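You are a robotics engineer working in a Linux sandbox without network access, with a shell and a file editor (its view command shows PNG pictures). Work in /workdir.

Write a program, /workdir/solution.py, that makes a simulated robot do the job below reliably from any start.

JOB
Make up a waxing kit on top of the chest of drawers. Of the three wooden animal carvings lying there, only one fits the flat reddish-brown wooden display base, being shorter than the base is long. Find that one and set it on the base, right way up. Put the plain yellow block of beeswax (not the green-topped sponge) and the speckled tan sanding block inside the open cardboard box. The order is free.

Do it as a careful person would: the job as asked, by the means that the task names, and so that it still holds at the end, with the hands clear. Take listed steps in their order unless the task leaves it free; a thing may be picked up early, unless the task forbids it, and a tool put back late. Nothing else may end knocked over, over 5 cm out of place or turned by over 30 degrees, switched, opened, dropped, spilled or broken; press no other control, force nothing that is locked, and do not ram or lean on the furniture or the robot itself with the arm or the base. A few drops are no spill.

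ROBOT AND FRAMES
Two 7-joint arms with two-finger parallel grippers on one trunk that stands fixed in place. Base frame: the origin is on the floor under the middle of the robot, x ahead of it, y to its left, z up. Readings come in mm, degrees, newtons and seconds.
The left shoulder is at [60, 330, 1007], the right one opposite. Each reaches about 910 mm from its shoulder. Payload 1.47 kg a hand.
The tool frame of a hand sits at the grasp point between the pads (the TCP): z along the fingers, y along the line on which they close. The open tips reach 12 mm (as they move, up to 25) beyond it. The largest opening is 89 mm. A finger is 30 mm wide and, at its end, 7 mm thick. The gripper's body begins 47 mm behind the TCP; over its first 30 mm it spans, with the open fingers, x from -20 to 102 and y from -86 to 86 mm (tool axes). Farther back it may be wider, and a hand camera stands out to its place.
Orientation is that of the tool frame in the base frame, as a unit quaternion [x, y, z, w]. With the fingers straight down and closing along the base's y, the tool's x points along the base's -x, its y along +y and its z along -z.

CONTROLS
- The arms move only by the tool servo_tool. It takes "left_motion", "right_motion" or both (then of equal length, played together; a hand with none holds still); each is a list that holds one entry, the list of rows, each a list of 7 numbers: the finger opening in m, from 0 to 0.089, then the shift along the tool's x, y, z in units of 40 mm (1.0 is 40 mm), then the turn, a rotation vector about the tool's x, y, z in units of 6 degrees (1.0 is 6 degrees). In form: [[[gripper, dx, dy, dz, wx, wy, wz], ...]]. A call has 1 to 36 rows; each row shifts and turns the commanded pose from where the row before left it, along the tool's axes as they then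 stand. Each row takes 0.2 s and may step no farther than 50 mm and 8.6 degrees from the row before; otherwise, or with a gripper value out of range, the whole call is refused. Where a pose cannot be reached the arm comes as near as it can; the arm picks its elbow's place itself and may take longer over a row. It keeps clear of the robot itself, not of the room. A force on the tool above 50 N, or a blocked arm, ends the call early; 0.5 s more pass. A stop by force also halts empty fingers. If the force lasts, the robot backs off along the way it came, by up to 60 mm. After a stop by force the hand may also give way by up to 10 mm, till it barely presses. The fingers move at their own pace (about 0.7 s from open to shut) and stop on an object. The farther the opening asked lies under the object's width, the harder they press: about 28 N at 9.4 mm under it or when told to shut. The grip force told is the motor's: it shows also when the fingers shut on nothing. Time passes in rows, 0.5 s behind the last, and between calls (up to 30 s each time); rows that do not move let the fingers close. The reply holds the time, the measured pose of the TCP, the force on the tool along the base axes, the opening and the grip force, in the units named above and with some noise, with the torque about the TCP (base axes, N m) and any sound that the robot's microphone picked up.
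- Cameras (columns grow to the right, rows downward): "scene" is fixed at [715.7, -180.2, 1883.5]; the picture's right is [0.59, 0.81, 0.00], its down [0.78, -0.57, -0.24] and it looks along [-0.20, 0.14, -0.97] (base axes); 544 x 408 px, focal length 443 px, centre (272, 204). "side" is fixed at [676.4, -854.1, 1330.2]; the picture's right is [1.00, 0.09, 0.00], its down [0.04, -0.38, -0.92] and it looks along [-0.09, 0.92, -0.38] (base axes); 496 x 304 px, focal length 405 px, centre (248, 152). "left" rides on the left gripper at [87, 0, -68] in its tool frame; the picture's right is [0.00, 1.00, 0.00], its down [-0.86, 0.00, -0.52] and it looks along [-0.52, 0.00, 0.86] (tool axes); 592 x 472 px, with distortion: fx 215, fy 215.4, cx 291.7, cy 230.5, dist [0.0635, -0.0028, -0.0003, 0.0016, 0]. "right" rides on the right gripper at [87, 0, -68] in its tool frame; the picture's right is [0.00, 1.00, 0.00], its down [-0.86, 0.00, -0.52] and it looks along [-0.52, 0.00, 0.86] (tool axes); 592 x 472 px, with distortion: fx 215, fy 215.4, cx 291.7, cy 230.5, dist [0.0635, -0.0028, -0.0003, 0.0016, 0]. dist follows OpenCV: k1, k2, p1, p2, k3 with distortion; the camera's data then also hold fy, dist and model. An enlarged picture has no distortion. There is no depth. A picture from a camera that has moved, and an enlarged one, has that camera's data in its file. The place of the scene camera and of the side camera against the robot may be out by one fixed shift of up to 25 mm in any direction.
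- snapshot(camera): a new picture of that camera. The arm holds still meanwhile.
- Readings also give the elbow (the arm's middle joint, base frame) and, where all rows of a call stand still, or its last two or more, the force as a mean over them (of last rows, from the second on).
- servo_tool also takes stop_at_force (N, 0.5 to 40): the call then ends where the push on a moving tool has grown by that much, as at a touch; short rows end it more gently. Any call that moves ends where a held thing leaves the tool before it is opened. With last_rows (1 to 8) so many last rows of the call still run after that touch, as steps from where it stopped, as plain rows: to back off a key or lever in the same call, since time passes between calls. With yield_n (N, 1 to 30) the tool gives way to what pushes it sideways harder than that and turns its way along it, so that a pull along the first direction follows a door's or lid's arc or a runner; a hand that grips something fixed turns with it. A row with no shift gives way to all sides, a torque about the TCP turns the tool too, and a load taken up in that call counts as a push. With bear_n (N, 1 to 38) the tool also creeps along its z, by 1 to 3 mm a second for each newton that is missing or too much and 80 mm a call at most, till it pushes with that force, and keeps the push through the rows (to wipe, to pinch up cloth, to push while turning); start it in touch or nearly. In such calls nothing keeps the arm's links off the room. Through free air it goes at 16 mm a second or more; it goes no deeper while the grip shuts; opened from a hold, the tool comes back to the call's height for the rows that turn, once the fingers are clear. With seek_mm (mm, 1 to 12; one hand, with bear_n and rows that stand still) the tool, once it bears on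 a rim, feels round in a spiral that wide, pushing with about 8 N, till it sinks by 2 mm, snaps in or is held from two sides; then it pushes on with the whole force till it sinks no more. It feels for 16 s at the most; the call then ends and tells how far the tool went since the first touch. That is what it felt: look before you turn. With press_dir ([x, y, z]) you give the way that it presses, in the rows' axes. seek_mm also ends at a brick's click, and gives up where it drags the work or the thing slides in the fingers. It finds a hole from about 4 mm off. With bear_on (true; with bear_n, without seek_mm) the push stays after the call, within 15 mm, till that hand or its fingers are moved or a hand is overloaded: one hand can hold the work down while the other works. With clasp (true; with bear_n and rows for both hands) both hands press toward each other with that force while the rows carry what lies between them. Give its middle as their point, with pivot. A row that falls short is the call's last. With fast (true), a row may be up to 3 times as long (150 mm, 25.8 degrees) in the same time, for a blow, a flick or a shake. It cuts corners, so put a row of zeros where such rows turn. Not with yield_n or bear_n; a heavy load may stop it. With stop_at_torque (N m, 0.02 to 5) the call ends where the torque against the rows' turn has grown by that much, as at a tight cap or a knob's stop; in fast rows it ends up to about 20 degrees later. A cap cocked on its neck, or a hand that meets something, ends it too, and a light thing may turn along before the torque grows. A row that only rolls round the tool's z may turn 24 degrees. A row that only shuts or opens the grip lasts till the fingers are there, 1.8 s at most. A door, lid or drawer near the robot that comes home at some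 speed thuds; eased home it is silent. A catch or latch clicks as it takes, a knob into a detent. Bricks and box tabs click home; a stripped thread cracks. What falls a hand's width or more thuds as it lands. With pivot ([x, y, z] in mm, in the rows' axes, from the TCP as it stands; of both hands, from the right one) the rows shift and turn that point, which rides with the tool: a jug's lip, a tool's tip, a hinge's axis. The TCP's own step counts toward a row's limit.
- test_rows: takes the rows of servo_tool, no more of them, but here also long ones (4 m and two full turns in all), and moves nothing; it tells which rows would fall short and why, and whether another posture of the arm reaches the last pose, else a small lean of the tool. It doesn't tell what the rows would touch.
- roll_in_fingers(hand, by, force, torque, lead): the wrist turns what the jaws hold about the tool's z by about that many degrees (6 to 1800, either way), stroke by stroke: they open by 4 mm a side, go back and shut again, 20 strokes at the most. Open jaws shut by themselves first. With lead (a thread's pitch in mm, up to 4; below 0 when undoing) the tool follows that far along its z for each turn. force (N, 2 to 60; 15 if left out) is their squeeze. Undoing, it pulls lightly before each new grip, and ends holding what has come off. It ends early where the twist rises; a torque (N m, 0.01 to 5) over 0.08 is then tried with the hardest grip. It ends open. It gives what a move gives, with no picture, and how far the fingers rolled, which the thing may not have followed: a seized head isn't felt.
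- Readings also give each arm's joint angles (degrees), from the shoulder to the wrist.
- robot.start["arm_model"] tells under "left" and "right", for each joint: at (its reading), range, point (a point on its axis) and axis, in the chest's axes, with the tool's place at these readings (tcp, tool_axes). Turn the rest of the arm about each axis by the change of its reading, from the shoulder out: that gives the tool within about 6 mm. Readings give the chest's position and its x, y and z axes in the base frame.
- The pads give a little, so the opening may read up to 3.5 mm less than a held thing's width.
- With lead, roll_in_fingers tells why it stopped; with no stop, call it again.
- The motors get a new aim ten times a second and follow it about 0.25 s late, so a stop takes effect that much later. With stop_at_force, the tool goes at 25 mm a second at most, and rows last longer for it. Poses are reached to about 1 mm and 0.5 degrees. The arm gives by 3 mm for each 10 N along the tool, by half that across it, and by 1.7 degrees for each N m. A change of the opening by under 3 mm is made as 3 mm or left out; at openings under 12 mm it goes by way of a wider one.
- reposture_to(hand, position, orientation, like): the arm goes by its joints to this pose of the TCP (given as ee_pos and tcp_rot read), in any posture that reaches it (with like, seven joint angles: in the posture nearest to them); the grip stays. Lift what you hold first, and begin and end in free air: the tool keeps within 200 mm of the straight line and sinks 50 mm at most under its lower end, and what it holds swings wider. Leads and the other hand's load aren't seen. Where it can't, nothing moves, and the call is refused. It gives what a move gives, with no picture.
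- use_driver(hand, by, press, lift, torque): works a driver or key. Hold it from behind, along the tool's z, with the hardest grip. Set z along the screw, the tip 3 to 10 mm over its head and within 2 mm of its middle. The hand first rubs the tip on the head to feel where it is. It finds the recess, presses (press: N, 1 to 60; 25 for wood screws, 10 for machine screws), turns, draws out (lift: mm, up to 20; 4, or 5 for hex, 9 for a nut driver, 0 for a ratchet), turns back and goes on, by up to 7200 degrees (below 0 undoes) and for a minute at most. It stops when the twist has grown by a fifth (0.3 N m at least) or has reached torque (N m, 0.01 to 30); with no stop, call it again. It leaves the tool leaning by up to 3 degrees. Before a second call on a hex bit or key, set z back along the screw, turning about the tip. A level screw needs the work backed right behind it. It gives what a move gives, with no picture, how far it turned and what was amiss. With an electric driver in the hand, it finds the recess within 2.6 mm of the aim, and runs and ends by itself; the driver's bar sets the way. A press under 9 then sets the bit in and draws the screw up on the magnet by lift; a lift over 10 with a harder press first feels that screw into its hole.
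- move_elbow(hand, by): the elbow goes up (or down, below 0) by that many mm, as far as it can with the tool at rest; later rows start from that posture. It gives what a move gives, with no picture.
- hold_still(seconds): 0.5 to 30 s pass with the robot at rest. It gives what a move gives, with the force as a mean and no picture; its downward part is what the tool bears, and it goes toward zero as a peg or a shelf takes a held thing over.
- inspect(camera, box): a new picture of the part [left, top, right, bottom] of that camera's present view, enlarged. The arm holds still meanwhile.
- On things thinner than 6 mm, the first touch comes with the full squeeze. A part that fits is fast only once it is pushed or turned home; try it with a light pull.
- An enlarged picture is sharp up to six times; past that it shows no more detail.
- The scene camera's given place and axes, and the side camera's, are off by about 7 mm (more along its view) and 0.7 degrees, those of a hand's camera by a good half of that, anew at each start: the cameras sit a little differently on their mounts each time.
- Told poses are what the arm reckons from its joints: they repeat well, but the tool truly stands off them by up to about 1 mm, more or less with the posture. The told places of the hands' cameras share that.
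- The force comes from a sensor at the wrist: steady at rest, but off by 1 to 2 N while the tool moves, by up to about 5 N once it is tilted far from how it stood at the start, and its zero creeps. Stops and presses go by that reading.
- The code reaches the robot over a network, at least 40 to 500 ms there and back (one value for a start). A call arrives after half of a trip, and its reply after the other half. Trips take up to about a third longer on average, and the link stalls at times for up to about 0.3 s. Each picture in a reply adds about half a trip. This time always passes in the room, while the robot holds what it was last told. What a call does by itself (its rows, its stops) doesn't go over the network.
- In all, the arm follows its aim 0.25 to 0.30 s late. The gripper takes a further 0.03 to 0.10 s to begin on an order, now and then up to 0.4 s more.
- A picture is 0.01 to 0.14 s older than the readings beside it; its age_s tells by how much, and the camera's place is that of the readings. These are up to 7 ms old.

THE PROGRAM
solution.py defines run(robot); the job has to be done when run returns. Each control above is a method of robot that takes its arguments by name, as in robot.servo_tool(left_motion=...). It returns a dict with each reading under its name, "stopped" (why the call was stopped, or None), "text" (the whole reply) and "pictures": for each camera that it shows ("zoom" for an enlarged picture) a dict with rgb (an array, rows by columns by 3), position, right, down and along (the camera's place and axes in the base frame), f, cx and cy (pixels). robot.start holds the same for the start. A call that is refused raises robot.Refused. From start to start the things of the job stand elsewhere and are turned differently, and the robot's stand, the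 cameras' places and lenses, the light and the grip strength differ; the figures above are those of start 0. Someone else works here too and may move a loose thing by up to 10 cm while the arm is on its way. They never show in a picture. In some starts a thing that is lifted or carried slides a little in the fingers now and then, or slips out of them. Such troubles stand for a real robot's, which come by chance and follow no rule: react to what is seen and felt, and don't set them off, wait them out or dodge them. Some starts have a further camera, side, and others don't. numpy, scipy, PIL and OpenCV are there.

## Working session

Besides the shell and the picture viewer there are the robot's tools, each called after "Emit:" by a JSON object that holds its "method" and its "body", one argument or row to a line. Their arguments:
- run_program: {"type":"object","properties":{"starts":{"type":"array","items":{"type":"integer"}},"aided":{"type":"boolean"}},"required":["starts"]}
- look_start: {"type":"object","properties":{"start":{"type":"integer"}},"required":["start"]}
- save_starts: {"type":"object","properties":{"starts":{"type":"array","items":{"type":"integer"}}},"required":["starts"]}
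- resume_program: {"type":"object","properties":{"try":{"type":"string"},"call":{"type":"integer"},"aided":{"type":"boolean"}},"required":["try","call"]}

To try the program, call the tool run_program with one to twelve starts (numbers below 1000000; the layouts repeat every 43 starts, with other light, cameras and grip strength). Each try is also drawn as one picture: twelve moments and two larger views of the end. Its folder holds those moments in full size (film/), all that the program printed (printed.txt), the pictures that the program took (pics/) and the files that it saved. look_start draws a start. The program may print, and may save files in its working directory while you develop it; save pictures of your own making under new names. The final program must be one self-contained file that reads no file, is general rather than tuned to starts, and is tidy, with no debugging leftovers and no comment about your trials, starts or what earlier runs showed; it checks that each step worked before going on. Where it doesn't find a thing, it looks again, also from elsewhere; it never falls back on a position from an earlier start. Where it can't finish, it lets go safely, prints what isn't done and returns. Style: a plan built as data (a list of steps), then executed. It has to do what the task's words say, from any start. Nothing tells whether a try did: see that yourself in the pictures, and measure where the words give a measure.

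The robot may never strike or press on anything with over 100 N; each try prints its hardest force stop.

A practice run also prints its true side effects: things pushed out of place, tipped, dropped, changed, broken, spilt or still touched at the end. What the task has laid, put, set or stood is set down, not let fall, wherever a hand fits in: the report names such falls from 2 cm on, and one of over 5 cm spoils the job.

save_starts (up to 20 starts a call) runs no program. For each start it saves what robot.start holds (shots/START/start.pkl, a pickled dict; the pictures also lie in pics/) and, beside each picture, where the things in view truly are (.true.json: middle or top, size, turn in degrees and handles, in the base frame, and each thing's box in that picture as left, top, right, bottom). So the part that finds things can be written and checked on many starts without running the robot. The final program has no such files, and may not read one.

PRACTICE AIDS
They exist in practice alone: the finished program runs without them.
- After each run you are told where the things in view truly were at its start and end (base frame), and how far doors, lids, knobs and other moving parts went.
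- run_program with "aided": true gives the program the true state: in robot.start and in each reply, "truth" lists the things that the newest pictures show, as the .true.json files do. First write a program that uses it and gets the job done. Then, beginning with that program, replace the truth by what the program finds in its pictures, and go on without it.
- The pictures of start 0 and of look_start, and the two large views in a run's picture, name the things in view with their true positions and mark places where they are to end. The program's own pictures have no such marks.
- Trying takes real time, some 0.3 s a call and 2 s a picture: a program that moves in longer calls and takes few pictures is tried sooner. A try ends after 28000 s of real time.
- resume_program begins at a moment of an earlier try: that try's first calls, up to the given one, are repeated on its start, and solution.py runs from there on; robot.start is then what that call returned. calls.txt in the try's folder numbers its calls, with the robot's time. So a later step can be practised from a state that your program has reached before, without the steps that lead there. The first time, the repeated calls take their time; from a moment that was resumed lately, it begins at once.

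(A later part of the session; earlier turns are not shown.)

```bash
cd /workdir/dev/src; cat c_plan.py
```

```text
# ---------------------------------------------------------------- planning

@dataclass
class Grasp:
    """A hand's pose in the frame of the thing it takes, and the thing's width between the pads."""
    hand: str
    tool: np.ndarray
    width: float
    opening: float


@dataclass
class Packing:
    """How a block goes into the box. The knuckles are wider than the box, so it goes in askew."""
    tilt: float
    grip_at: float
    way: list                                  # along, across, height above the floor, turn


PACKING = {'sand': Packing(15, 20, [(-25, 0, 95, 25), (-25, 0, 55, 25), (-40, 0, 48, 40), (-40, 0, 0, 40)]),
           'wax': Packing(20, 14, [(46, 0, 95, 47), (46, 0, 55, 47), (57, 4, 45, 47), (57, 4, 0, 47)])}
SIDES = list(product((0, 180), (1, -1)))       # the box may be filled from either end, askew either way
HAND_ROOM = (pose(x=25), (170, 190))           # what the hand takes up round a block, clear of the box
BOX_ROOM = (250, 165)                          # the box with its flaps


def take_across(hand, thing, turn, tilt, grip_at, depth, roll=0.0, spare=18.0):
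    """The grasp whose fingertips end depth under the top of a thing, closing across it."""
    width = thing.waist or thing.size[1 - turn // 90 % 2]
    tips = pose(yaw=turn) @ hand_pose(grip_at, 0, thing.size[2] - depth, 0, tilt, roll)
    return Grasp(hand, backed_off(tips, fingertip(width)), width, min(OPEN, width + spare))


def carving_grasp(hand, carving, turn, tilt, skew):
    """Across the body, with the fingers' lowest corner just above the top, between the limbs."""
    lean = np.radians(tilt)
    grasp = take_across(hand, carving, turn + skew, tilt, 15 * np.cos(lean) - 5, carving.size[2] - 3 - 15 * np.sin(lean), spare=16)
    return replace(grasp, tool=pose(x=carving.grip_at) @ grasp.tool)


def packing_grasp(hand, block, turn=0):
    how = PACKING[block.name]
    return take_across(hand, block, turn, how.tilt, min(how.grip_at, block.size[0] / 5), 13)


def way_in(way, end, sense):
    """The poses of a block on its way into the box, in the box's frame."""
    along, across, height, turn = np.array(way, float).T
    return pose(yaw=end) @ pose(along, sense * across, height + CARD, sense * turn)


class Planner(World):
    """The moves that are possible among the things."""

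    def without(self, *names):
        return Planner(self.top, {name: thing for name, thing in self.things.items() if name not in names})

    def solids(self):
        return [solid for thing in self.others('labels') for solid in thing.solids()]

    def has_room(self, grasp, at, margin=4.0):
        """Whether the open hand can come down, and then straight on, to this grasp at that pose."""
        tools = backed_off(at @ grasp.tool, np.array([0, 0.5, 1]) * STANDOFF)
        if slack(grasp.hand, tools).min() < 2 * margin or apply(tools[0], hand_points(grasp.width))[:, 2].min() < TOP + 1.5:
            return False
        tools = np.concatenate([tools, pose(z=np.array([30, 60])) @ tools[-1]])
        return clearance(apply(tools, hand_points(grasp.opening)), self.solids()) > margin

    def route(self, hand, start, goal, points):
        """The lowest way from start to goal that keeps these points of hand and load clear."""
        solids, lowest = self.solids(), max(start[2, 3], goal[2, 3])
        for height in np.arange(lowest, max(lowest + 1, FREE_HEIGHT + 90), 15):
            ends = [pose(z=height - end[2, 3]) @ end for end in (start, goal)]
            if abs(wrist_turn(hand, start) - wrist_turn(hand, goal)) > 120:
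                middle = (start[:2, 3] + goal[:2, 3]) / 2
                ends.insert(1, hand_pose(*middle, height, outward(hand, middle), 20))
            ends = [within_reach(hand, end) for end in ends]
            tools = np.concatenate([ends[0][None]] + [between(a, b, 12, 6) for a, b in zip(ends, ends[1:])])
            swept = apply(tools, points)
            if min(clearance(swept, solids), swept[..., 2].min() - TOP - 10) > 14:
                break
        return ends + [goal]

    # -- the carving

    def mounting(self):
        """A grasp on the carving and a pose for it on the base, lengthwise if the arm can."""
        carving, base = self['carving'], self['base']
        round_base = self.without('carving', 'base')
        round_carving = round_base if base.holds(carving) else self.without('carving')
        hands = sorted(SHOULDERS, key=lambda hand: hand != nearer_hand(base.xy))
        for skews in ((0,), (10, -10), (18, -18), (26, -26)):
            grasps = [carving_grasp(hand, carving, turn, tilt, skew)
                      for hand, tilt, turn, skew in product(hands, (25, 35, 45, 15, 52), (0, 180), skews)]
            grasps = [grasp for grasp in grasps if round_carving.has_room(grasp, carving.at)]
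            for askew, grasp, end, sense in product((0, 12, 25, 90, 40, 75, 55), grasps, (0, 180), (1, -1)):
                place = base.at @ pose(z=base.size[2], yaw=end + sense * askew)
                if (max(abs(wrist_turn(grasp.hand, at @ grasp.tool)) for at in (place, carving.at)) < 110
                        and round_base.has_room(grasp, place, margin=6)):
                    return grasp, place
        raise Trouble('there is no room for the hand to move the carving')

    # -- the blocks

    def fillings(self):
        """The ways to fill the box: for each loose block, its poses on the way in."""
        loose = self.loose_blocks()
        plain = [{name: way_in(PACKING[name].way, *side) for name in loose} for side in SIDES]
        inside = [self[name] for name in BLOCKS if self.in_box(name)]
        if not inside or not loose:
            return plain
        name, lies = loose[0], np.linalg.inv(self['box'].at) @ inside[0].at
        for room in (4, 0):
            for aside in (0, 3, 6, 9):
                way = np.subtract(PACKING[name].way, np.outer((0, 0, 1, 1), (0, aside * (name == 'wax'), 0, 0)))
                ways = [way_in(way, *side) for side in SIDES]
                beside = [{name: way} for way in ways if gap(way[-1], self[name].size, lies, inside[0].size) > room]
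                if beside:
                    return beside
        along, height = np.clip(lies[0, 3], -35, 35), inside[0].size[2]
        return [{name: way_in([(0.7 * x, 0, 95, 30), (0.7 * x, 0, 60, 30), (x, 0, 52, 40), (x, 0, height, 40)], end, sense)}
                for end, sense in SIDES for x in [along * np.cos(np.radians(end))]]

    def packing_slack(self, hand, box_at, filling):
        """How much reach is to spare all along the ways in, with the box at these poses."""
        tools = [tool for name, way in filling.items() for tool in way @ packing_grasp(hand, self[name]).tool]
        return np.min([slack(hand, box_at @ tool) for tool in tools], axis=0)

    def grasp_to_pack(self, hand, name, margin):
        """The packing grasp on a block as it lies, or None."""
        block, around = self[name], self.without(name)
        grasps = sorted((packing_grasp(hand, block, turn) for turn in (0, 180)),
                        key=lambda grasp: abs(wrist_turn(hand, block.at @ grasp.tool)))
        return next((grasp for grasp in grasps if around.has_room(grasp, block.at, margin)), None)

    def packing(self, name, margin=3.0):
        """The grasp and the way in with which a block can be packed as things stand, or None."""
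        for hand in sorted(SHOULDERS, key=lambda hand: hand != nearer_hand(self['box'].xy)):
            filling = max(self.fillings(), key=lambda filling: self.packing_slack(hand, self['box'].at, filling))
            grasp = self.grasp_to_pack(hand, name, margin)
            if grasp and self.packing_slack(hand, self['box'].at, filling) > 2 * margin:
                return grasp, filling[name]
        return None

    def shifting(self, name, hand, box_way):
        """A grasp on a block and a free place from where that hand can pack it, off the box's way."""
        block, box = self[name], self['box']
        reach, side, turn = grid(np.arange(380, 760, 12), spaced(60, 1.5), spaced(90, 15))
        heading = np.radians(outward(hand, box_way[-1][:2, 3]) + side)
        x, y = SHOULDERS[hand][:2, None] + reach * np.array([np.cos(heading), np.sin(heading)])
        spots = pose(x, y, TOP, np.degrees(heading) + turn)
        spots = spots[self.overhang(block, spots).max(-1) < -8]
        free = slack(hand, spots @ packing_grasp(hand, block).tool) > 30
        for at in box_way[::2]:
            free &= gap(spots, block.size, at, box.size) > 30
        for at in (box.at, box_way[-1]):
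            free &= gap(spots @ HAND_ROOM[0], HAND_ROOM[1], at, BOX_ROOM) > 5
        for other in self.others(name, 'box'):
            free &= gap(spots, np.add(block.size, (0, 50 * (other.name != 'labels'), 0)), other.at, other.size) > 12
            if other.name in BLOCKS:
                free &= gap(spots, block.size, other.at, np.add(other.size, (0, 50, 0))) > 12
        spots = spots[free]
        cost = np.linalg.norm(spots[:, :2, 3] - block.xy, axis=1) + 2 * np.abs(wrist_turn(hand, spots))
        spots = spots[np.argsort(cost + 3 * np.maximum(0, 30 + self.overhang(block, spots).max(-1)))]
        around = self.without(name)
        for grasp, level in self.grasps_to_shift(name) if len(spots) else ():
            for spot in spots[slack(grasp.hand, spots @ level.tool) > 15][:12]:
                if around.has_room(level, spot):
                    return grasp, level, spot
        return None

    def grasps_to_shift(self, name):
        """Grasps on a block, plainest first, each with the level grasp that it leads to."""
        block, around = self[name], self.without(name)
        hands = sorted(SHOULDERS, key=lambda hand: hand != nearer_hand(block.xy))
        for roll, spare, turn, tilt, back, hand in product((0, 7, -7, 14, -14), (18, 9), (0, 180, 90, 270),
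                                                           (15, 0, 30, 42), (0, 15), hands):
            depth = min(20, block.size[2] - 4 - 15 * np.sin(np.radians(tilt)) - 38 * abs(np.sin(np.radians(roll))))
            grasp = take_across(hand, block, turn, tilt, -back, depth, roll, spare)
            if grasp.width < OPEN - 6 and around.has_room(grasp, block.at):
                level = take_across(hand, block, turn, tilt, -back, depth, 0, 10)
                for end in (0, 180):
                    yield grasp, replace(level, tool=pose(yaw=end) @ level.tool)

    # -- the box

    def pinches(self):
        """Grasps on the box's flaps, with the fingers in the flap's plane."""
        return [(k, Grasp(hand, self['box'].flap(k) @ hand_pose(0, -sense * back, 53, 90 * sense, tilt), CARD, 32.0))
                for k, sense, tilt, hand in product(range(4), (1, -1), (25, 44), SHOULDERS)
                for back in ((0, 55) if k % 2 else (12,))]

    @staticmethod
    def pinch_slack(k, pinch, box_at):
        """The reach to spare for a pinch; flaps that face away, toward the wall, are left alone."""
        tools = box_at @ pinch.tool
        facing = wrap(yaw_of(box_at) + 90 * k - outward(pinch.hand, tools[..., :2, 3]))
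        room = np.minimum(slack(pinch.hand, tools), slack(pinch.hand, backed_off(tools)))
        return np.where((np.abs(facing) > 50) & (np.abs(wrist_turn(pinch.hand, tools)) < 115), room, -np.inf)

    def pinch_for(self, way):
        """The pinch that takes the box farthest along a way, and that part of the way."""
        choices = []
        for k, pinch in self.pinches():
            room = np.minimum.accumulate(self.pinch_slack(k, pinch, way))
            length = int((room > 8).sum())
            if length > 1:
                choices.append((length + min(room[length - 1], 60) / 100, pinch))
        if not choices:
            raise Trouble('no flap of the box can be reached')
        length, pinch = max(choices, key=lambda choice: choice[0])
        return pinch, way[:int(length)]

    def box_ways(self, start_at):
        """The shortest ways on which the box can slide from a pose, on a grid of poses.

        Returns the poses, the cost of getting to each and a function that gives the way there.
        """
        box, step, axes = self['box'], 12.0, (spaced(30, 1), spaced(30, 1), spaced(6, 1))
        x, y, turn = grid(*axes)
        poses = pose(start_at[0, 3] + step * x, start_at[1, 3] + step * y, TOP, yaw_of(start_at) + 9 * turn)
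        start = len(poses) // 2
        usable = (self.overhang(box, poses) <= np.maximum(self.overhang(box, start_at) + 2, -12)).all(-1)
        tight = np.zeros(len(poses))
        for other in self.others('box', *filter(self.in_box, BLOCKS)):
            room = gap(poses, box.size, other.at, other.size)
            usable &= room >= min(room[start] - 1, 12)
            tight = np.maximum(tight, 1 - room / 35)
        usable[usable] = np.max([self.pinch_slack(k, pinch, poses[usable]) for k, pinch in self.pinches()], 0) > 14
        usable[start] = True
        index = np.where(usable, np.arange(len(poses)), -1).reshape([len(axis) for axis in axes])
        index, links = np.pad(index, 1, constant_values=-1), []
        for move in product((-1, 0, 1), repeat=3):
            there = np.roll(index, move, (0, 1, 2))
            both = (index >= 0) & (there >= 0)
            length = step * np.linalg.norm(np.multiply(move, (1, 1, 1.5)))
            links.append((index[both], there[both], length * (1 + 2 * tight[there[both]])))
        source, target, length = (np.concatenate(part) for part in zip(*links))
        graph = sparse.csr_matrix((length, (source, target)), shape=(len(poses),) * 2)
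        cost, previous = dijkstra(graph, indices=start, return_predecessors=True)

        def way_to(node):
            nodes = [node]
            while nodes[-1] != start:
                nodes.append(previous[nodes[-1]])
            return poses[nodes[::-1]]

        return poses, cost + 60 * tight, way_to

    def loading(self):
        """Where to draw the box so that the blocks can be packed, and what to shift beforehand.

        Returns the box's way there and a shifting (name, grasp, level grasp, spot) or None.
        """
        loose, plans = self.loose_blocks(), []
        for shifted in (names for count in range(len(loose) + 1) for names in combinations(loose, count)):
            poses, cost, way_to = self.without(*shifted).box_ways(self['box'].at)
            for hand in SHOULDERS:
                grasps = {name: self.without('box', *shifted).grasp_to_pack(hand, name, margin=6)
                          for name in loose if name not in shifted}
                if None in grasps.values():
                    continue
                nodes = np.flatnonzero(np.isfinite(cost))
                nodes = nodes[np.max([self.packing_slack(hand, poses[nodes], filling) for filling in self.fillings()], 0) > 20]
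                for name, grasp in grasps.items():
                    turned = self[name].at @ pose(yaw=yaw_of(grasp.tool)) @ HAND_ROOM[0]
                    nodes = nodes[gap(poses[nodes], BOX_ROOM, turned, HAND_ROOM[1]) > 0]
                nodes = nodes[np.argsort(cost[nodes])]
                plans += [(cost[node] + 200 * len(shifted), hand, shifted, way_to(node))
                          for node in nodes[[k for k in (0, 10, 40, 150, 500) if k < len(nodes)]]]
        for _, hand, shifted, way in sorted(plans, key=lambda plan: plan[0]):
            for order in permutations(shifted):
                trial, moves = self.without(), []
                for name in order:
                    move = trial.shifting(name, hand, way)
                    if not move:
                        break
                    moves.append((name, *move))
                    trial.note(replace(self[name], at=move[2]))
                else:
                    trial.note(replace(self['box'], at=way[-1]))
                    if all(trial.packing(name, margin=6) for name in loose):
                        return way, moves[0] if moves else None
        raise Trouble('the box cannot be brought within reach')

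    def way_home(self, home):
        """The way on which the box slides back."""
        box = self['box']
        poses, cost, way_to = self.box_ways(home)
        miss = np.linalg.norm(poses[:, :2, 3] - box.xy, axis=1) + 2 * np.abs(wrap(yaw_of(poses) - yaw_of(box.at)))
        way = way_to(int(np.argmin(np.where(np.isfinite(cost), miss, np.inf))))[::-1]
        return np.concatenate([box.at[None], way[1:] if len(way) > 1 else way])
```

```bash
cd /workdir/dev/src; cat d_exec.py
```

```text
# ---------------------------------------------------------------- moving an arm

@dataclass
class Load:
    """What a hand holds, how, and the pose of the hand at which it was taken."""
    name: str
    grasp: Grasp
    taken_at: np.ndarray


class Arm:
    """One arm with its gripper and camera."""

    def __init__(self, robot, hand):
        self.robot, self.hand = robot, hand
        self.order = OPEN                      # the opening asked of the fingers
        self.load = None
        self.parked = False
        self.note(robot.start)
        self.mount = camera_mount(robot.start['pictures'][hand], self.width)

    def note(self, reply):
        """Keep the readings of a reply. Returns why its call was stopped, if it was."""
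        self.at = np.eye(4)
        self.at[:3, :3] = Rotation.from_quat(reply[f'{self.hand}_tcp_rot']).as_matrix()
        self.at[:3, 3] = reply[f'{self.hand}_ee_pos']
        self.width = reply[f'{self.hand}_grip_width']
        return reply['stopped']

    def play(self, rows, **options):
        motion = [[[self.order / 1000, *map(float, row)] for row in rows]]
        try:
            return self.note(self.robot.servo_tool(**{f'{self.hand}_motion': motion}, **options))
        except self.robot.Refused as refusal:
            raise Trouble(f'a move was refused: {refusal}') from refusal

    def check_load(self, stopped=None):
        if self.load and (self.width < self.load.grasp.width / 2 or 'left the tool' in (stopped or '')):
            raise Slip(f'the {WORDS[self.load.name]} slipped out of the fingers')

    def move(self, tools, step=30.0, turn=6.0, touch=None):
        """Go through the poses. With touch (N), stop where something is met and return True."""
        if slack(self.hand, np.array(tools)).min() < -8:
            raise Trouble(f'a pose is out of reach for the {self.hand} arm')
        self.parked = False
        path = [self.at]
        for tool in tools:
            path += list(between(path[-1], tool, step, turn))
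        steps = np.linalg.inv(path[:-1]) @ path[1:]
        rows = np.c_[steps[:, :3, 3] / 40, Rotation.from_matrix(steps[:, :3, :3]).as_rotvec(degrees=True) / 6]
        for first in range(0, len(rows), 36):
            stopped = self.play(rows[first:first + 36], **({'stop_at_force': touch} if touch else {}))
            DEBUG('move', self.hand, np.round(self.at[:3, 3]), np.round(apart(self.at, path[min(first + 36, len(rows))]), 1), round(self.width, 1), stopped)
            self.check_load(stopped)
            if stopped and touch:
                return True
            if stopped:
                raise Trouble(f'the {self.hand} arm was stopped: {stopped}')
        distance, angle = apart(self.at, path[-1])
        if distance > 8 or angle > 5:
            raise Trouble(f'the {self.hand} arm fell short by {distance:.0f} mm and {angle:.0f} degrees')
        return False

    def grip(self, opening):
        self.order = float(min(opening, OPEN))
        self.play(np.zeros((1, 6)))
        DEBUG('grip', opening, self.width)
        return self.width

    def swing_to(self, tool):
        """Go by the joints to a pose in free air, ending with the fingers open and the elbow up."""
        if self.load:
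            raise Trouble(f'the {self.hand} hand still holds the {WORDS[self.load.name]}')
        if self.at[2, 3] < FREE_HEIGHT - 10:
            self.move([within_reach(self.hand, pose(z=FREE_HEIGHT - self.at[2, 3]) @ self.at)])
        if self.width < OPEN - 3:
            self.grip(OPEN)
        start = self.robot.start
        joints = posture(start['arm_model'][self.hand], np.array(start['chest position']), tool)
        self.parked = False
        try:
            stopped = self.note(self.robot.reposture_to(
                hand=self.hand, position=tool[:3, 3].tolist(), like=joints.tolist(),
                orientation=Rotation.from_matrix(tool[:3, :3]).as_quat().tolist()))
        except self.robot.Refused:
            DEBUG('refused')
            stopped = self.move([tool])
        DEBUG('swing', self.hand, np.round(self.at[:3, 3]), np.round(apart(self.at, tool), 1), stopped)
        if stopped:
            raise Trouble(f'the {self.hand} arm was stopped: {stopped}')

    def back_off(self):
        self.move([within_reach(self.hand, backed_off(self.at), spare=0)], step=12)

    def park(self):
        if not self.parked:
            self.swing_to(hand_pose(330, 300 * np.sign(SHOULDERS[self.hand][1]), 1230, 0, 10))
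            self.parked = True

    def view(self, load_parts=()):
        """A picture from the hand at rest, with the hand and its load masked out."""
        self.check_load(self.note(self.robot.hold_still(seconds=0.5)))
        picture = self.robot.snapshot(camera=self.hand)['pictures'][self.hand]
        return View(picture, self.at @ self.mount, [*hand_parts(self.at, self.width), *load_parts])


# ---------------------------------------------------------------- the job

class Job:
    """The steps of the job. Each can be begun again after a mishap."""

    def __init__(self, robot):
        self.robot = robot
        self.arms = {hand: Arm(robot, hand) for hand in SHOULDERS}
        self.world = Planner()
        self.home = None                       # where the box stood before it was drawn near

    def use(self, hand):
        for other in self.arms.values():
            if other.hand != hand:
                other.park()
        return self.arms[hand]

    # -- looking

    def hover(self, xy, heading=None, height=FREE_HEIGHT, tilt=31.0, hand=None):
        """Bring a hand's camera above a place."""
        arm = self.use(hand or nearer_hand(xy))
        heading = outward(arm.hand, xy) if heading is None else heading
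        arm.swing_to(within_reach(arm.hand, pose(*xy, yaw=heading) @ hand_pose(-45, 0, height, 0, tilt)))
        return arm

    def observe(self, arm, *names):
        """Take a picture from where the hand is. Returns whether it shows the first thing named."""
        held = arm.load and replace(self.world[arm.load.name], at=arm.at @ np.linalg.inv(arm.load.grasp.tool))
        view = arm.view(held.parts() if held else ())
        seen = self.world.take_in([view], names, held and held.name)
        DEBUG('observe', names, seen)
        return names[0] in seen

    def overlook(self, xy, heading):
        """A wide view from high above a place, which also tells more of the top's outline."""
        view = self.hover(xy, heading, TOP + 340, 28).view()
        self.world.extend_top(view)
        return view

    def survey(self):
        """Look over the whole top, from more and more places while anything is missing."""
        world, views = self.world, []
        if world.top is None:
            rough = View(self.robot.snapshot(camera='scene')['pictures']['scene']).top_points()
            middle = rectangle('top', rough, 0).xy if len(rough) else np.array([700.0, 0.0])
            views.append(self.overlook(0.82 * middle, bearing(middle)))
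        for places, depth in (((1, -1), -1), ((1.5, 0, -1.5), -0.4), ((1.7, 0.6, -0.6, -1.7), -1.4)):
            for along in places:
                views.append(self.overlook(*world.vantage(along, depth)))
            world.map_all(views)
            DEBUG('survey', len(views), world.missing())
            if 'box' in world.things and set(world.missing()) & set(BLOCKS):
                self.observe(self.hover(world['box'].xy), 'box', *world.missing())
            if not world.missing():
                return

    def find(self, name, *also, hand=None):
        """Look at a thing from straight above; if it is not there, from aside and then all over."""
        world = self.world
        for aside in (0, 0, 90, -90, 0, 0):
            if name not in world.things:
                self.survey()
            aim = 'box' if world.in_box(name) else name
            xy = world[aim].xy
            arm = self.hover(xy + aside * pose(yaw=bearing(xy))[:2, 1], height=FREE_HEIGHT + abs(aside) / 2, hand=hand)
            if self.observe(arm, name, aim, *also):
                if np.linalg.norm(world['box' if world.in_box(name) else name].xy - xy) < 50:
                    return
            elif aside < 0:
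                del world.things[name]
        raise Trouble(f'the {WORDS[name]} was not found')

    # -- handling

    def travel(self, arm, goal):
        points, world = hand_points(arm.order), self.world
        if arm.load:
            foot = apply(np.linalg.inv(arm.load.grasp.tool), world[arm.load.name].outline())
            points, world = np.r_[hand_points(arm.load.grasp.width), foot], world.without(arm.load.name)
        arm.move(world.route(arm.hand, arm.at, goal, points))

    def approach(self, arm, name, tool):
        """Bring the hand to a pose in a thing's frame, and make sure that nothing has been moved."""
        before = dict(self.world.things)
        self.travel(arm, within_reach(arm.hand, before[name].at @ tool))
        if not self.observe(arm, name):
            raise Trouble(f'the {WORDS[name]} is not to be seen where it was')
        for other in {name, *self.world.loose_blocks()} & set(before):
            if moved(before[other], self.world[other]):
                raise Trouble(f'the {WORDS[other]} is not where it was')

    def take(self, name, grasp):
        arm = self.use(grasp.hand)
        if arm.parked:
            self.hover(self.world[name].xy, hand=arm.hand)
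        arm.order = grasp.opening
        self.approach(arm, name, backed_off(grasp.tool))
        tool = self.world[name].at @ grasp.tool
        arm.move([backed_off(tool, 45)])
        if arm.move([tool], step=4, touch=6) and apart(arm.at, tool)[0] > 3:
            raise Trouble(f'the fingers met something on the way to the {WORDS[name]}')
        width = arm.grip(0)
        if not grasp.width - min(8, grasp.width / 2) < width < grasp.width + 5:
            arm.grip(grasp.opening)
            raise Trouble(f'the fingers closed to {width:.0f} mm on the {WORDS[name]}')
        arm.load = Load(name, grasp, tool)
        return arm

    def lower(self, arm, tool):
        """Lower the load till it rests. Returns how far above the pose meant the hand has stopped."""
        way = tool[:3, 3] - arm.at[:3, 3]
        way /= np.linalg.norm(way)
        if not arm.move([pose(*(-10 * way)) @ tool], step=5, touch=6):
            arm.move([pose(*(3 * way)) @ tool], step=1.5, touch=5)
        if arm.at[2, 3] - tool[2, 3] > 4:
            arm.move([pose(*(2 * way)) @ tool], step=1.5, touch=7)
        DEBUG('lowered', np.round(arm.at[:3, 3] - tool[:3, 3], 1))
        return arm.at[2, 3] - tool[2, 3]

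    def let_go(self, arm, spare):
        """Open the fingers, and take the load to be under them."""
        load, arm.load = arm.load, None
        lies = arm.at @ np.linalg.inv(load.grasp.tool)
        self.world.note(replace(self.world[load.name], at=pose(*lies[:2, 3], TOP, yaw_of(lies)), doubt=np.inf))
        arm.grip(max(load.grasp.width, arm.width) + spare)

    def set_down(self, arm, tool, early=15.0):
        self.travel(arm, backed_off(tool))
        if self.lower(arm, tool) > early:
            raise Trouble(f'something is in the way under the {WORDS[arm.load.name]}')
        self.let_go(arm, 12)
        arm.back_off()

    def slide_box(self, way):
        """Slide the box along a way, as far as one pinch on a flap can take it."""
        pinch, way = self.world.pinch_for(way)
        arm = self.take('box', pinch)
        if self.home is None:
            self.home = self.world['box'].at
        track = np.c_[way[:, :2, 3], np.unwrap(yaw_of(way), period=360)]
        track[1:-1] = (track[:-2] + track[1:-1] + track[2:]) / 3
        if arm.move(pose(track[1:, 0], track[1:, 1], TOP, track[1:, 2]) @ pinch.tool, step=6, turn=2.5, touch=14):
            raise Trouble('the box is held up on its way')
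        self.let_go(arm, 24)
        arm.back_off()
        self.find('box', hand=arm.hand)

    def shift(self, name, grasp, level, spot):
        """Lay a block down elsewhere on the top."""
        arm = self.take(name, grasp)
        arm.back_off()
        arm.load = Load(name, level, spot @ level.tool)
        self.set_down(arm, spot @ level.tool)
        self.find(name, hand=arm.hand)

    def free_hand(self, arm, slipped, last_resort):
        """Put back what a hand holds, or let go of what is held up anyway, and draw the hand back."""
        if arm.load and (slipped or arm.load.name == 'box'):
            self.let_go(arm, 16)
        elif arm.load and last_resort:
            arm.move([pose(z=arm.load.taken_at[2, 3] - arm.at[2, 3]) @ arm.at], step=5, touch=6)
            self.let_go(arm, 12)
        if arm.at[2, 3] < FREE_HEIGHT - 40:
            arm.back_off()
        if arm.load:
            self.set_down(arm, arm.load.taken_at, early=np.inf)

    def recover(self, trouble):
        for last_resort in (False, False, True):
            try:
                for arm in self.arms.values():
                    self.free_hand(arm, isinstance(trouble, Slip), last_resort)
                return
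            except Trouble as further:
                DEBUG('further', further)
                trouble = further

    # -- steps

    def mount_carving(self):
        world = self.world
        self.find('base')
        self.find('carving')
        if world.mounted():
            return
        grasp, place = world.mounting()
        on_base = np.linalg.inv(world['base'].at) @ place @ grasp.tool
        arm = self.take('carving', grasp)
        arm.back_off()
        self.approach(arm, 'base', backed_off(on_base))
        self.set_down(arm, world['base'].at @ on_base)
        self.find('carving', 'base', hand=arm.hand)

    def make_ready(self, name):
        """Shift blocks and draw the box near, till a hand can put this block into it."""
        world = self.world
        for thing in ('box', *(block for block in world.loose_blocks() if block != name), name):
            self.find(thing)
        for _ in range(8):
            if world.in_box(name) or world.packing(name):
                return
            way, shifting = world.loading()
            DEBUG('loading', np.round(way[-1][:2, 3]), round(yaw_of(way[-1])), len(way), shifting and (shifting[0], np.round(shifting[3][:2, 3])))
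            if shifting:
                self.shift(*shifting)
            else:
                self.slide_box(way)
        raise Trouble('the box cannot be brought within reach')

    def pack(self, name):
        world = self.world
        self.make_ready(name)
        if world.in_box(name):
            return
        grasp, way = world.packing(name)
        arm = self.take(name, grasp)
        arm.back_off()
        arm.load.grasp = packing_grasp(arm.hand, world[name])
        way = way @ arm.load.grasp.tool
        self.approach(arm, 'box', pose(z=70) @ way[0])
        above, entering, turned, down = world['box'].at @ way
        arm.move([within_reach(arm.hand, pose(z=70) @ above)], step=12, turn=4)
        try:
            if arm.move([above, entering, turned], step=5, turn=3, touch=7) or self.lower(arm, down) > 32:
                raise Trouble(f'the {WORDS[name]} met something on its way into the box')
            self.let_go(arm, 7)
        except Slip:
            self.let_go(arm, 7)
            raise
        finally:
            arm.move([tool for tool in (turned, entering, above) if tool[2, 3] > arm.at[2, 3] - 2] or [arm.at], step=10, turn=4)
        self.find(name, hand=arm.hand)

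    def return_box(self):
        self.find('box')
        if not self.box_is_home():
            self.slide_box(self.world.way_home(self.home))

    def box_is_home(self):
        return self.home is None or self.world.sure_of('box') and max(np.divide(apart(self.home, self.world['box'].at), (14, 7))) < 1

    def review(self):
        """Look at the base and into the box once more."""
        self.find('base', *self.world.things.keys() & {'carving'})
        self.find('box', *BLOCKS)

    def withdraw(self):
        for arm in self.arms.values():
            arm.park()


# ---------------------------------------------------------------- the plan

@dataclass
class Step:
    """One step of the plan. Where it has a check, it is done when, and only when, that holds."""
    words: str
    act: Callable
    check: Callable = None


def make_plan(job):
    world = job.world
    mount = Step('set the carving that fits on the display base', job.mount_carving, world.mounted)
    packs = [Step(f'put the {WORDS[name]} in the box', partial(job.pack, name), partial(world.packed, name))
             for name in BLOCKS]
    return [Step('look over the top', job.survey),
            mount,
            *packs,
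            mount,                             # in case the box stood in the way at first
            Step('slide the box back to its place', job.return_box, job.box_is_home),
            Step('look the work over', job.review),
            Step('bring the hands clear', job.withdraw)]


def carry_out(job, step):
    """Try a step till it is done, recovering from each mishap."""
    for _ in range(TRIES):
        if step.check and step.check():
            return
        DEBUG('==', step.words)
        try:
            step.act()
            if not step.check:
                return
        except Trouble as trouble:
            DEBUG('trouble', trouble)
            print(f'Trying to {step.words}: {trouble}.')
            job.recover(trouble)


def run(robot):
    job = Job(robot)
    plan = make_plan(job)
    for _ in range(ROUNDS):
        for step in plan:
            carry_out(job, step)
        undone = dict.fromkeys(step.words for step in plan if step.check and not step.check())
        if not undone:
            break
    print('Not done: ' + '; '.join(undone) + '.' if undone else 'The waxing kit is made up.')
```

```bash
cd /workdir/runs; for s in 2 4 5 7 8 10; do echo "--- $s"; grep -E "BIG|trouble|further|lowered|refused|loading" 013_start$s/debug.txt | cut -c1-200; done
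```

```text
--- 2
   61 lowered [ 0.7 -0.9  0.3]
   72   view 7 ['carving 4.7 -8.1 BIG', 'base 0.4 -0.0'] 0.5s {'carving': (727, 116, -98), 'base': (730, 115, 90)}
   86 loading [ 756. -325.] 24 9 ('sand', array([ 699., -135.]))
  112 lowered [ 1.3 -0.1 -0.4]
  121 loading [ 756. -325.] 24 9 ('wax', array([576.,  -8.]))
  147 lowered [ 0.1 -0.   0.5]
  156 loading [ 756. -325.] 24 9 None
  215 lowered [-0.8 -0.1  0.4]
  265 lowered [0.2 0.1 0.7]
  276   view 24 ['wax 1.3 6.4 BIG', 'box 2.8 0.4', 'box 2.8 0.4'] 0.9s {'wax': (811, -305, -17), 'box': (758, -325, 23)}
--- 4
   50 trouble the carving that fits the base slipped out of the fingers
   80 trouble the carving that fits the base slipped out of the fingers
  126 lowered [0.8 0.9 0.3]
  136   view 13 ['carving 14.7 -1.7 BIG', 'base 0.9 -0.7'] 0.5s {'carving': (784, 192, -126), 'base': (793, 205, 68)}
  157 loading [ 744. -209.] 110 5 None
  219 lowered [-0.3  0.4  1.5]
  282 lowered [0.  0.4 5.1]
  336   view 31 ['wax 4.8 8.1 BIG', 'box 1.2 0.1', 'sand 2.4 0.1', 'box 1.2 0.1'] 0.8s {'box': (789, -185, 100), 'sand': (782, -144, -40), 'wax': (802, -238, -25)}
--- 5
   54 lowered [ 2.  -0.5 -0.1]
   78 loading [737. -84.] 76 13 ('wax', array([ 596., -312.]))
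  102 lowered [ 0.4 -0.2 -0.2]
  110 loading [737. -84.] 76 13 None
  145 trouble the sanding block is not where it was
  191 lowered [ 0.2 -0.2  2. ]
  235 lowered [-0.   0.2 -0.2]
  289   view 31 ['wax 3.6 2.6', 'box 1.3 -0.4', 'sand 1.2 5.6 BIG', 'box 1.3 -0.4'] 0.7s {'box': (879, -59, 77), 'sand': (870, -97, 42), 'wax': (895, -4, 32)}
--- 7
   63 lowered [ 0.8  0.4 -0.3]
   73   view 7 ['carving 6.3 -5.4 BIG', 'base 2.8 -0.6'] 0.6s {'carving': (727, 167, 65), 'base': (727, 165, 68)}
   89 loading [ 755. -175.] 76 11 None
  153 lowered [ 0.5 -0.3  1.9]
  204 lowered [-0.3 -0.2  1.5]
  214   view 20 ['wax 1.3 6.6 BIG', 'box 1.3 -0.4', 'box 1.3 -0.4'] 0.8s {'wax': (772, -122, 36), 'box': (755, -176, 76)}
  255   view 24 ['carving 5.9 -5.5 BIG', 'base 2.3 -0.7'] 0.5s {'base': (727, 164, 68), 'carving': (727, 167, 64)}
--- 8
   52 trouble the carving that fits the base slipped out of the fingers
   90 lowered [ 0.4 -0.8  1.6]
  114 loading [ 756. -187.] 128 11 ('sand', array([629., 124.]))
  139 lowered [-0.1 -0.3  5.1]
  149 loading [ 756. -187.] 128 11 ('wax', array([ 607., -305.]))
  165 trouble the beeswax slipped out of the fingers
  184 loading [ 756. -187.] 128 11 ('wax', array([ 607., -305.]))
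  211 lowered [-0.  -0.1  0.9]
  220 loading [ 756. -187.] 128 11 None
  286 lowered [-0.2  0.4  0.5]
  335 lowered [-0.3  0.8 -0.1]
--- 10
   20   view 2 ['carving 4.5 -1.5', 'base 3.1 -0.7', 'wax 2.9 -1.9', 'box 7.9 -0.1 BIG', 'sand 4.8 -0.1'] 3.7s {'wax': (697, -176, -10), 'sand': (878, -307, 171), 'base': (783, 180, 89), 'box': (950, 
   41 trouble the carving that fits the base is not where it was
   85 lowered [-0.1 -2.2 -0.3]
   95   view 10 ['carving 12.0 1.4 BIG', 'base 2.9 -0.2'] 0.7s {'carving': (778, 161, -89), 'base': (783, 181, 90)}
  109 loading [ 763. -175.] 67 26 ('sand', array([657.,  65.]))
  132 lowered [1.3 1.7 0.3]
  141 loading [ 763. -175.] 67 26 ('wax', array([628., 163.]))
  164 lowered [ 0.3  1.  -0.9]
  172 loading [ 763. -175.] 67 26 None
  251 lowered [0.4 0.2 1.1]
  304 lowered [0.5 0.4 1.1]
  365   view 31 ['carving 13.9 -2.4 BIG', 'base 2.9 0.0'] 0.8s {'base': (783, 181, 90), 'carving': (778, 159, -92)}
```

Emit:
{"method": "run_program", "body": {
  "starts": [11,12,13,14,15,16],
  "aided": true
}}

```text
start 11: the program ran to its end; ended at 352 s after 197 calls; force stops 0; side effects: none; picture: runs/014_start11/film.png
truly, at the start (base frame, mm): wooden turtle carving middle [552.0, 157.0, 872.0], turned 143.0 degrees; sanded display base middle [704.0, 170.0, 870.0], turned 151.0 degrees; beeswax block middle [592.0, -319.0, 872.0], turned 158.0 degrees; small mailer box top [777.0, -57.0, 863.0], turned 66.0 degrees; sanding block middle [806.0, -372.0, 875.0], turned -133.0 degrees; turtle price label middle [572.0, 11.0, 861.0], turned -90.0 degrees; dolphin price label middle [572.0, -39.0, 861.0], turned -90.0 degrees; pasteboard of price labels middle [588.0, -14.0, 861.0], turned 0.0 degrees;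 whale price label middle [604.0, 11.0, 861.0], turned -90.0 degrees; shark price label middle [604.0, -39.0, 861.0], turned -90.0 degrees; small mailer box back long flap middle [713.0, -28.0, 973.0], turned to 100.0 degrees (shut 0.0, open 110.0)
truly, at the end (base frame, mm): wooden turtle carving middle [705.0, 173.0, 892.0], turned -118.0 degrees; sanded display base middle [704.0, 170.0, 870.0], turned 151.0 degrees; beeswax block middle [805.0, -6.0, 876.0], turned -161.0 degrees; small mailer box top [777.0, -59.0, 863.0], turned 66.0 degrees; sanding block middle [762.0, -95.0, 879.0], turned -154.0 degrees
truly, parts that move: small mailer box back long flap turns from 0 (shut) to 110 (open) degrees: 100 at the start, 99.2 to 100.9 on the way, 100.1 at the end; small mailer box second short flap turns from 0 (shut) to 110 (open) degrees: 102 at the start, 102 to 105.1 on the way, 105.1 at the end; small mailer box first short flap turns from 0 (shut) to 110 (open) degrees: 98 at the start, 98 to 98 on the way, 98 at the end; small mailer box front long flap turns from 0 (shut) to 110 (open) degrees: 104 at the start, 104 to 104.3 on the way, 104.3 at the end; top chest drawer slides from 0 (shut) to 393 (open) mm: 0 at the start, 0 to 0 on the way, 0 at the end
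Trying to put the beeswax in the box: the beeswax is not where it was.
The waxing kit is made up.

start 12: the program ran to its end; ended at 286 s after 156 calls; force stops 0; side effects: none; picture: runs/014_start12/film.png
truly, at the start (base frame, mm): wooden turtle carving middle [566.0, 101.0, 872.0], turned 65.0 degrees; sanded display base middle [782.0, 115.0, 870.0], turned 69.0 degrees; beeswax block middle [629.0, -246.0, 872.0], turned 4.0 degrees; small mailer box top [858.0, -165.0, 863.0], turned -179.0 degrees; sanding block middle [800.0, -376.0, 875.0], turned -28.0 degrees; turtle price label middle [572.0, -111.0, 861.0], turned -90.0 degrees; dolphin price label middle [572.0, -161.0, 861.0], turned -90.0 degrees; whale price label middle [604.0, -111.0, 861.0], turned -90.0 degrees; wooden stock whale carving middle [630.0, 254.0, 879.0], turned 0.0 degrees; pasteboard of price labels middle [588.0, -136.0, 861.0], turned 0.0 degrees
truly, at the end (base frame, mm): wooden turtle carving middle [782.0, 117.0, 892.0], turned -21.0 degrees; sanded display base middle [782.0, 115.0, 870.0], turned 69.0 degrees; beeswax block middle [913.0, -158.0, 876.0], turned 48.0 degrees; small mailer box top [855.0, -166.0, 863.0], turned -179.0 degrees; sanding block middle [815.0, -163.0, 879.0], turned 40.0 degrees
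truly, parts that move: small mailer box second short flap turns from 0 (shut) to 110 (open) degrees: 102 at the start, 102 to 102.1 on the way, 102.1 at the end; small mailer box front long flap turns from 0 (shut) to 110 (open) degrees: 104 at the start, 104 to 105.6 on the way, 105.6 at the end; small mailer box back long flap turns from 0 (shut) to 110 (open) degrees: 100 at the start, 99.3 to 102.9 on the way, 99.3 at the end; top chest drawer slides from 0 (shut) to 393 (open) mm: 0 at the start, 0 to 0 on the way, 0 at the end; second chest drawer slides from 0 (shut) to 393 (open) mm: 0 at the start, 0 to 0 on the way, 0 at the end; small mailer box first short flap turns from 0 (shut) to 110 (open) degrees: 98 at the start, 97.8 to 102.5 on the way, 102.5 at the end
Trying to set the carving that fits on the display base: the carving that fits the base is not to be seen where it was.
The waxing kit is made up.

start 13: the program ran to its end; ended at 375 s after 211 calls; force stops 0; side effects: none; picture: runs/014_start13/film.png
truly, at the start (base frame, mm): wooden turtle carving middle [588.0, 123.0, 872.0], turned -153.0 degrees; sanded display base middle [745.0, 137.0, 870.0], turned 57.0 degrees; beeswax block middle [574.0, -236.0, 872.0], turned 41.0 degrees; small mailer box top [819.0, -85.0, 863.0], turned -22.0 degrees; sanding block middle [751.0, -368.0, 875.0], turned 80.0 degrees
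truly, at the end (base frame, mm): wooden turtle carving middle [748.0, 137.0, 892.0], turned 146.0 degrees; sanded display base middle [745.0, 137.0, 870.0], turned 57.0 degrees; beeswax block middle [873.0, -104.0, 876.0], turned 24.0 degrees; small mailer box top [817.0, -84.0, 863.0], turned -23.0 degrees; sanding block middle [780.0, -67.0, 879.0], turned 16.0 degrees
truly, parts that move: small mailer box first short flap turns from 0 (shut) to 110 (open) degrees: 98 at the start, 95.6 to 98 on the way, 95.7 at the end; small mailer box back long flap turns from 0 (shut) to 110 (open) degrees: 100 at the start, 100 to 100.6 on the way, 100.6 at the end; small mailer box front long flap turns from 0 (shut) to 110 (open) degrees: 104 at the start, 104 to 104.1 on the way, 104.1 at the end; small mailer box second short flap turns from 0 (shut) to 110 (open) degrees: 102 at the start, 102 to 102 on the way, 102 at the end; top chest drawer slides from 0 (shut) to 393 (open) mm: 0 at the start, 0 to 0 on the way, 0 at the end; second chest drawer slides from 0 (shut) to 393 (open) mm: 0 at the start, 0 to 0 on the way, 0 at the end
Trying to set the carving that fits on the display base: the carving that fits the base is not where it was.
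Trying to put the beeswax in the box: the beeswax slipped out of the fingers.
The waxing kit is made up.

start 14: the program ran to its end; ended at 225 s after 121 calls; force stops 0; side effects: none; picture: runs/014_start14/film.png
truly, at the start (base frame, mm): wooden turtle carving middle [371.0, 393.0, 872.0], turned 135.0 degrees; sanded display base middle [475.0, 681.0, 870.0], turned -36.0 degrees; beeswax block middle [766.0, 206.0, 872.0], turned 51.0 degrees; small mailer box top [608.0, 502.0, 863.0], turned 72.0 degrees; sanding block middle [732.0, 336.0, 875.0], turned 10.0 degrees; small mailer box back long flap middle [541.0, 523.0, 973.0], turned to 100.0 degrees (shut 0.0, open 110.0); small mailer box first short flap middle [574.0, 393.0, 969.0], turned to 98.0 degrees (shut 0.0, open 110.0); turtle price label middle [462.0, 347.0, 861.0], turned -45.0 degrees; whale price label middle [484.0, 370.0, 861.0], turned -45.0 degrees; pasteboard of price labels middle [491.0, 341.0, 861.0], turned 45.0 degrees; wooden stock whale carving middle [245.0, 646.0, 879.0], turned 45.0 degrees; dolphin price label middle [497.0, 312.0, 861.0], turned -45.0 degrees
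truly, at the end (base frame, mm): wooden turtle carving middle [473.0, 680.0, 892.0], turned -133.0 degrees; sanded display base middle [475.0, 681.0, 870.0], turned -36.0 degrees; beeswax block middle [630.0, 556.0, 876.0], turned 25.0 degrees; small mailer box top [608.0, 502.0, 863.0], turned 72.0 degrees; sanding block middle [596.0, 464.0, 879.0], turned 32.0 degrees; small mailer box first short flap middle [574.0, 393.0, 969.0], turned to 98.0 degrees (shut 0.0, open 110.0); turtle price label middle [462.0, 347.0, 861.0], turned -45.0 degrees; small mailer box back long flap middle [541.0, 523.0, 973.0], turned to 100.0 degrees (shut 0.0, open 110.0); dolphin price label middle [497.0, 312.0, 861.0], turned -45.0 degrees; pasteboard of price labels middle [491.0, 341.0, 861.0], turned 45.0 degrees; whale price label middle [484.0, 370.0, 861.0], turned -45.0 degrees; shark price label middle [520.0, 334.0, 861.0], turned -45.0 degrees
truly, parts that move: small mailer box back long flap turns from 0 (shut) to 110 (open) degrees: 100 at the start, 100 to 100 on the way, 100 at the end; small mailer box first short flap turns from 0 (shut) to 110 (open) degrees: 98 at the start, 98 to 98 on the way, 98 at the end; small mailer box front long flap turns from 0 (shut) to 110 (open) degrees: 104 at the start, 104 to 104 on the way, 104 at the end; small mailer box second short flap turns from 0 (shut) to 110 (open) degrees: 102 at the start, 102 to 102 on the way, 102 at the end; top chest drawer slides from 0 (shut) to 393 (open) mm: 0 at the start, 0 to 0 on the way, 0 at the end
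Trying to set the carving that fits on the display base: the fingers closed to 0 mm on the carving that fits the base.
The waxing kit is made up.

start 15: the program ran to its end; ended at 343 s after 169 calls; force stops 0; side effects: turtle was dropped, not set down; picture: runs/014_start15/film.png
truly, at the start (base frame, mm): wooden turtle carving middle [589.0, 127.0, 872.0], turned 34.0 degrees; sanded display base middle [785.0, 156.0, 870.0], turned -101.0 degrees; beeswax block middle [751.0, -261.0, 872.0], turned -13.0 degrees; small mailer box top [853.0, -83.0, 863.0], turned -151.0 degrees; sanding block middle [646.0, -310.0, 875.0], turned 104.0 degrees; turtle price label middle [572.0, -39.0, 861.0], turned -90.0 degrees; whale price label middle [604.0, -39.0, 861.0], turned -90.0 degrees; pasteboard of price labels middle [588.0, -64.0, 861.0], turned 0.0 degrees; dolphin price label middle [572.0, -89.0, 861.0], turned -90.0 degrees; shark price label middle [604.0, -89.0, 861.0], turned -90.0 degrees; wooden stock whale carving middle [630.0, 326.0, 879.0], turned 0.0 degrees
truly, at the end (base frame, mm): wooden turtle carving middle [772.0, 160.0, 892.0], turned -1.0 degrees; sanded display base middle [785.0, 156.0, 870.0], turned -101.0 degrees; beeswax block middle [906.0, -60.0, 876.0], turned 162.0 degrees; small mailer box top [853.0, -82.0, 863.0], turned -151.0 degrees; sanding block middle [820.0, -103.0, 879.0], turned 170.0 degrees
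truly, parts that move: small mailer box front long flap turns from 0 (shut) to 110 (open) degrees: 104 at the start, 103.4 to 104.2 on the way, 103.4 at the end; small mailer box second short flap turns from 0 (shut) to 110 (open) degrees: 102 at the start, 102 to 102.1 on the way, 102.1 at the end; small mailer box back long flap turns from 0 (shut) to 110 (open) degrees: 100 at the start, 100 to 100.8 on the way, 100.8 at the end; small mailer box first short flap turns from 0 (shut) to 110 (open) degrees: 98 at the start, 98 to 98.8 on the way, 98.8 at the end; top chest drawer slides from 0 (shut) to 393 (open) mm: 0 at the start, 0 to 0 on the way, 0 at the end; second chest drawer slides from 0 (shut) to 393 (open) mm: 0 at the start, 0 to 0 on the way, 0 at the end
Trying to set the carving that fits on the display base: the carving that fits the base is not where it was.
Trying to set the carving that fits on the display base: the carving that fits the base slipped out of the fingers.
The waxing kit is made up.

start 16: the program ran to its end; ended at 299 s after 154 calls; force stops 0; side effects: none; picture: runs/014_start16/film.png
truly, at the start (base frame, mm): wooden turtle carving middle [541.0, 116.0, 872.0], turned 123.0 degrees; sanded display base middle [729.0, 149.0, 870.0], turned 117.0 degrees; beeswax block middle [571.0, -389.0, 872.0], turned -152.0 degrees; small mailer box top [811.0, -95.0, 863.0], turned 134.0 degrees; sanding block middle [803.0, -284.0, 875.0], turned -25.0 degrees; dolphin price label middle [572.0, -86.0, 861.0], turned -90.0 degrees; turtle price label middle [572.0, -36.0, 861.0], turned -90.0 degrees; pasteboard of price labels middle [588.0, -61.0, 861.0], turned 0.0 degrees; shark price label middle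 [604.0, -86.0, 861.0], turned -90.0 degrees
truly, at the end (base frame, mm): wooden turtle carving middle [732.0, 152.0, 892.0], turned -154.0 degrees; sanded display base middle [729.0, 149.0, 870.0], turned 117.0 degrees; beeswax block middle [854.0, -135.0, 876.0], turned -179.0 degrees; small mailer box top [810.0, -95.0, 863.0], turned 133.0 degrees; sanding block middle [785.0, -66.0, 879.0], turned 174.0 degrees
truly, parts that move: small mailer box second short flap turns from 0 (shut) to 110 (open) degrees: 102 at the start, 95.3 to 102 on the way, 95.3 at the end; small mailer box front long flap turns from 0 (shut) to 110 (open) degrees: 104 at the start, 104 to 105.8 on the way, 105.8 at the end; small mailer box back long flap turns from 0 (shut) to 110 (open) degrees: 100 at the start, 100 to 101.8 on the way, 101.8 at the end; small mailer box first short flap turns from 0 (shut) to 110 (open) degrees: 98 at the start, 98 to 99.6 on the way, 99.6 at the end; top chest drawer slides from 0 (shut) to 393 (open) mm: 0 at the start, 0 to 0 on the way, 0 at the end
The waxing kit is made up.
```

```bash
cd /workdir/runs; head -60 014_start15/debug.txt | cut -c1-220; cat 014_start15/calls.txt | sed -n 20,60p | cut -c1-200
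```

```text
    0 == look over the top
    4 swing right [ 331. -300. 1229.] [1.  0.3] None
    9 swing left [ 573.  220. 1200.] [0.5 0.2] None
   13 swing left [ 579.  340. 1200.] [0.4 0.2] None
   17 swing left [ 329.  300. 1230.] [0.9 0.5] None
   18 swing right [ 578. -154. 1200.] [0.6 0.2] None
   20   view 2 ['carving 3.6 0.5', 'base 0.3 -0.0', 'wax 2.9 0.4', 'box 2.8 -0.7', 'sand 3.5 -0.9', 'box 2.8 -0.7'] 3.7s {'wax': (754, -262, 167), 'sand': (649, -312, 103), 'base': (785, 156, 169), 'box': (856, -83, 28),
   20 survey 3 []
   20 == set the carving that fits on the display base
   26 swing right [ 330. -300. 1230.] [0.4 0.2] None
   29 swing left [ 741.  167. 1085.] [0.9 0.3] None
   30   view 3 ['base 0.9 0.0'] 0.2s {'base': (786, 157, 169)}
   30 observe ('base', 'base') {'box', 'base'}
   34 swing left [ 550.  146. 1085.] [0.8 0.2] None
   35   view 4 ['carving 3.6 0.5'] 0.1s {'carving': (592, 129, 34)}
   35 observe ('carving', 'carving') {'base', 'carving', 'labels'}
   40 move left [556. 104. 944.] [1.6 0.3] 62.0 None
   42   view 5 ['carving 2.1 1.0'] 0.0s {'carving': (627, 221, 24)}
   42 observe ('carving',) {'carving'}
   42 trouble the carving that fits the base is not where it was
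   45 move left [ 535.   90. 1000.] [0.9 0. ] 62.0 None
   45 == set the carving that fits on the display base
   47 move left [ 535.   90. 1084.] [0.7 0. ] 62.0 None
   48 grip 88.8 88.8
   52 swing left [ 742.  167. 1085.] [0.6 0.1] None
   53   view 6 ['base 1.0 -0.1'] 0.1s {'base': (786, 157, 169)}
   53 observe ('base', 'base') {'box', 'base'}
   56 swing left [ 583.  229. 1085.] [1.  0.2] None
   58   view 7 ['carving 2.4 1.0'] 0.1s {'carving': (627, 221, 24)}
   58 observe ('carving', 'carving') {'base', 'carving', 'labels'}
   62 move left [588. 205. 944.] [1.  0.5] 62.8 None
   64   view 8 ['carving 2.1 -0.5'] 0.1s {'carving': (627, 220, 22)}
   64 observe ('carving',) {'carving'}
   65 move left [593. 207. 931.] [0.8 0.4] 62.8 None
   69 move left [611. 213. 890.] [0.5 0.1] 62.8 None
   71 grip 0 45.2
   72 move left [587. 203. 945.] [1.4 0.2] 45.2 None
   75 move left [745. 166. 966.] [1.7 0.4] 45.2 None
   76   view 9 ['base 0.1 -0.4'] 0.1s {'base': (785, 156, 169)}
   76 observe ('base',) {'base'}
   78 move left [743. 164. 964.] [0.4 0.2] 22.0 stopped in row 3 (left hand): the held thing left the tool; the commanded pose is now the measured one
   78 trouble the carving that fits the base slipped out of the fingers
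   80 grip 62.73799133300781 62.0
   82 move left [ 718.  169. 1019.] [0.4 0.1] 62.0 None
   82 == set the carving that fits on the display base
   83 move left [ 718.  169. 1084.] [0.8 0.2] 62.0 None
   85 grip 88.8 88.8
   86 swing left [ 742.  167. 1084.] [0.9 0.4] None
   88   view 10 ['base 1.4 0.1'] 0.1s {'base': (786, 157, 169)}
   88 observe ('base', 'base') {'box', 'base'}
   89 swing left [ 717.  173. 1084.] [0.9 0.4] None
   91   view 11 ['carving 3.8 0.1'] 0.4s {'carving': (775, 158, -1)}
   91 observe ('carving', 'carving') {'box', 'base', 'carving'}
   91 == put the sanding block in the box
   95 swing left [ 330.  299. 1230.] [0.9 0.1] None
   97 swing right [ 813.  -96. 1085.] [0.4 0.1] None
   99   view 12 ['box 1.2 -0.2', 'box 1.2 -0.2'] 0.8s {'box': (854, -83, 29)}
   99 observe ('box', 'box') {'box', 'base'}
  103 swing right [ 709. -266. 1084.] [1.3 0.3] None
  104   view 13 ['wax 0.6 0.5'] 0.1s {'wax': (751, -261, 167)}
20 40.5 s servo_tool
21 41.8 s hold_still
22 42.1 s snapshot
23 45.2 s servo_tool
24 46.6 s servo_tool
25 48.1 s servo_tool
26 51.5 s reposture_to
27 52.8 s hold_still
28 53.1 s snapshot
29 56.1 s reposture_to
30 57.5 s hold_still
31 57.8 s snapshot
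32 62.4 s servo_tool
33 63.7 s hold_still
34 64.1 s snapshot
35 65.4 s servo_tool
36 68.6 s servo_tool
37 70.7 s servo_tool
38 72.5 s servo_tool
39 75.0 s servo_tool
40 76.3 s hold_still
41 76.6 s snapshot
42 78.2 s servo_tool
43 79.9 s servo_tool
44 81.9 s servo_tool
45 83.4 s servo_tool
46 84.7 s servo_tool
47 86.1 s reposture_to
48 87.5 s hold_still
49 87.8 s snapshot
50 89.3 s reposture_to
51 90.7 s hold_still
52 91.0 s snapshot
53 94.6 s reposture_to
54 97.2 s reposture_to
55 98.6 s hold_still
56 98.9 s snapshot
57 102.7 s reposture_to
58 104.0 s hold_still
59 104.3 s snapshot
60 106.1 s reposture_to
```

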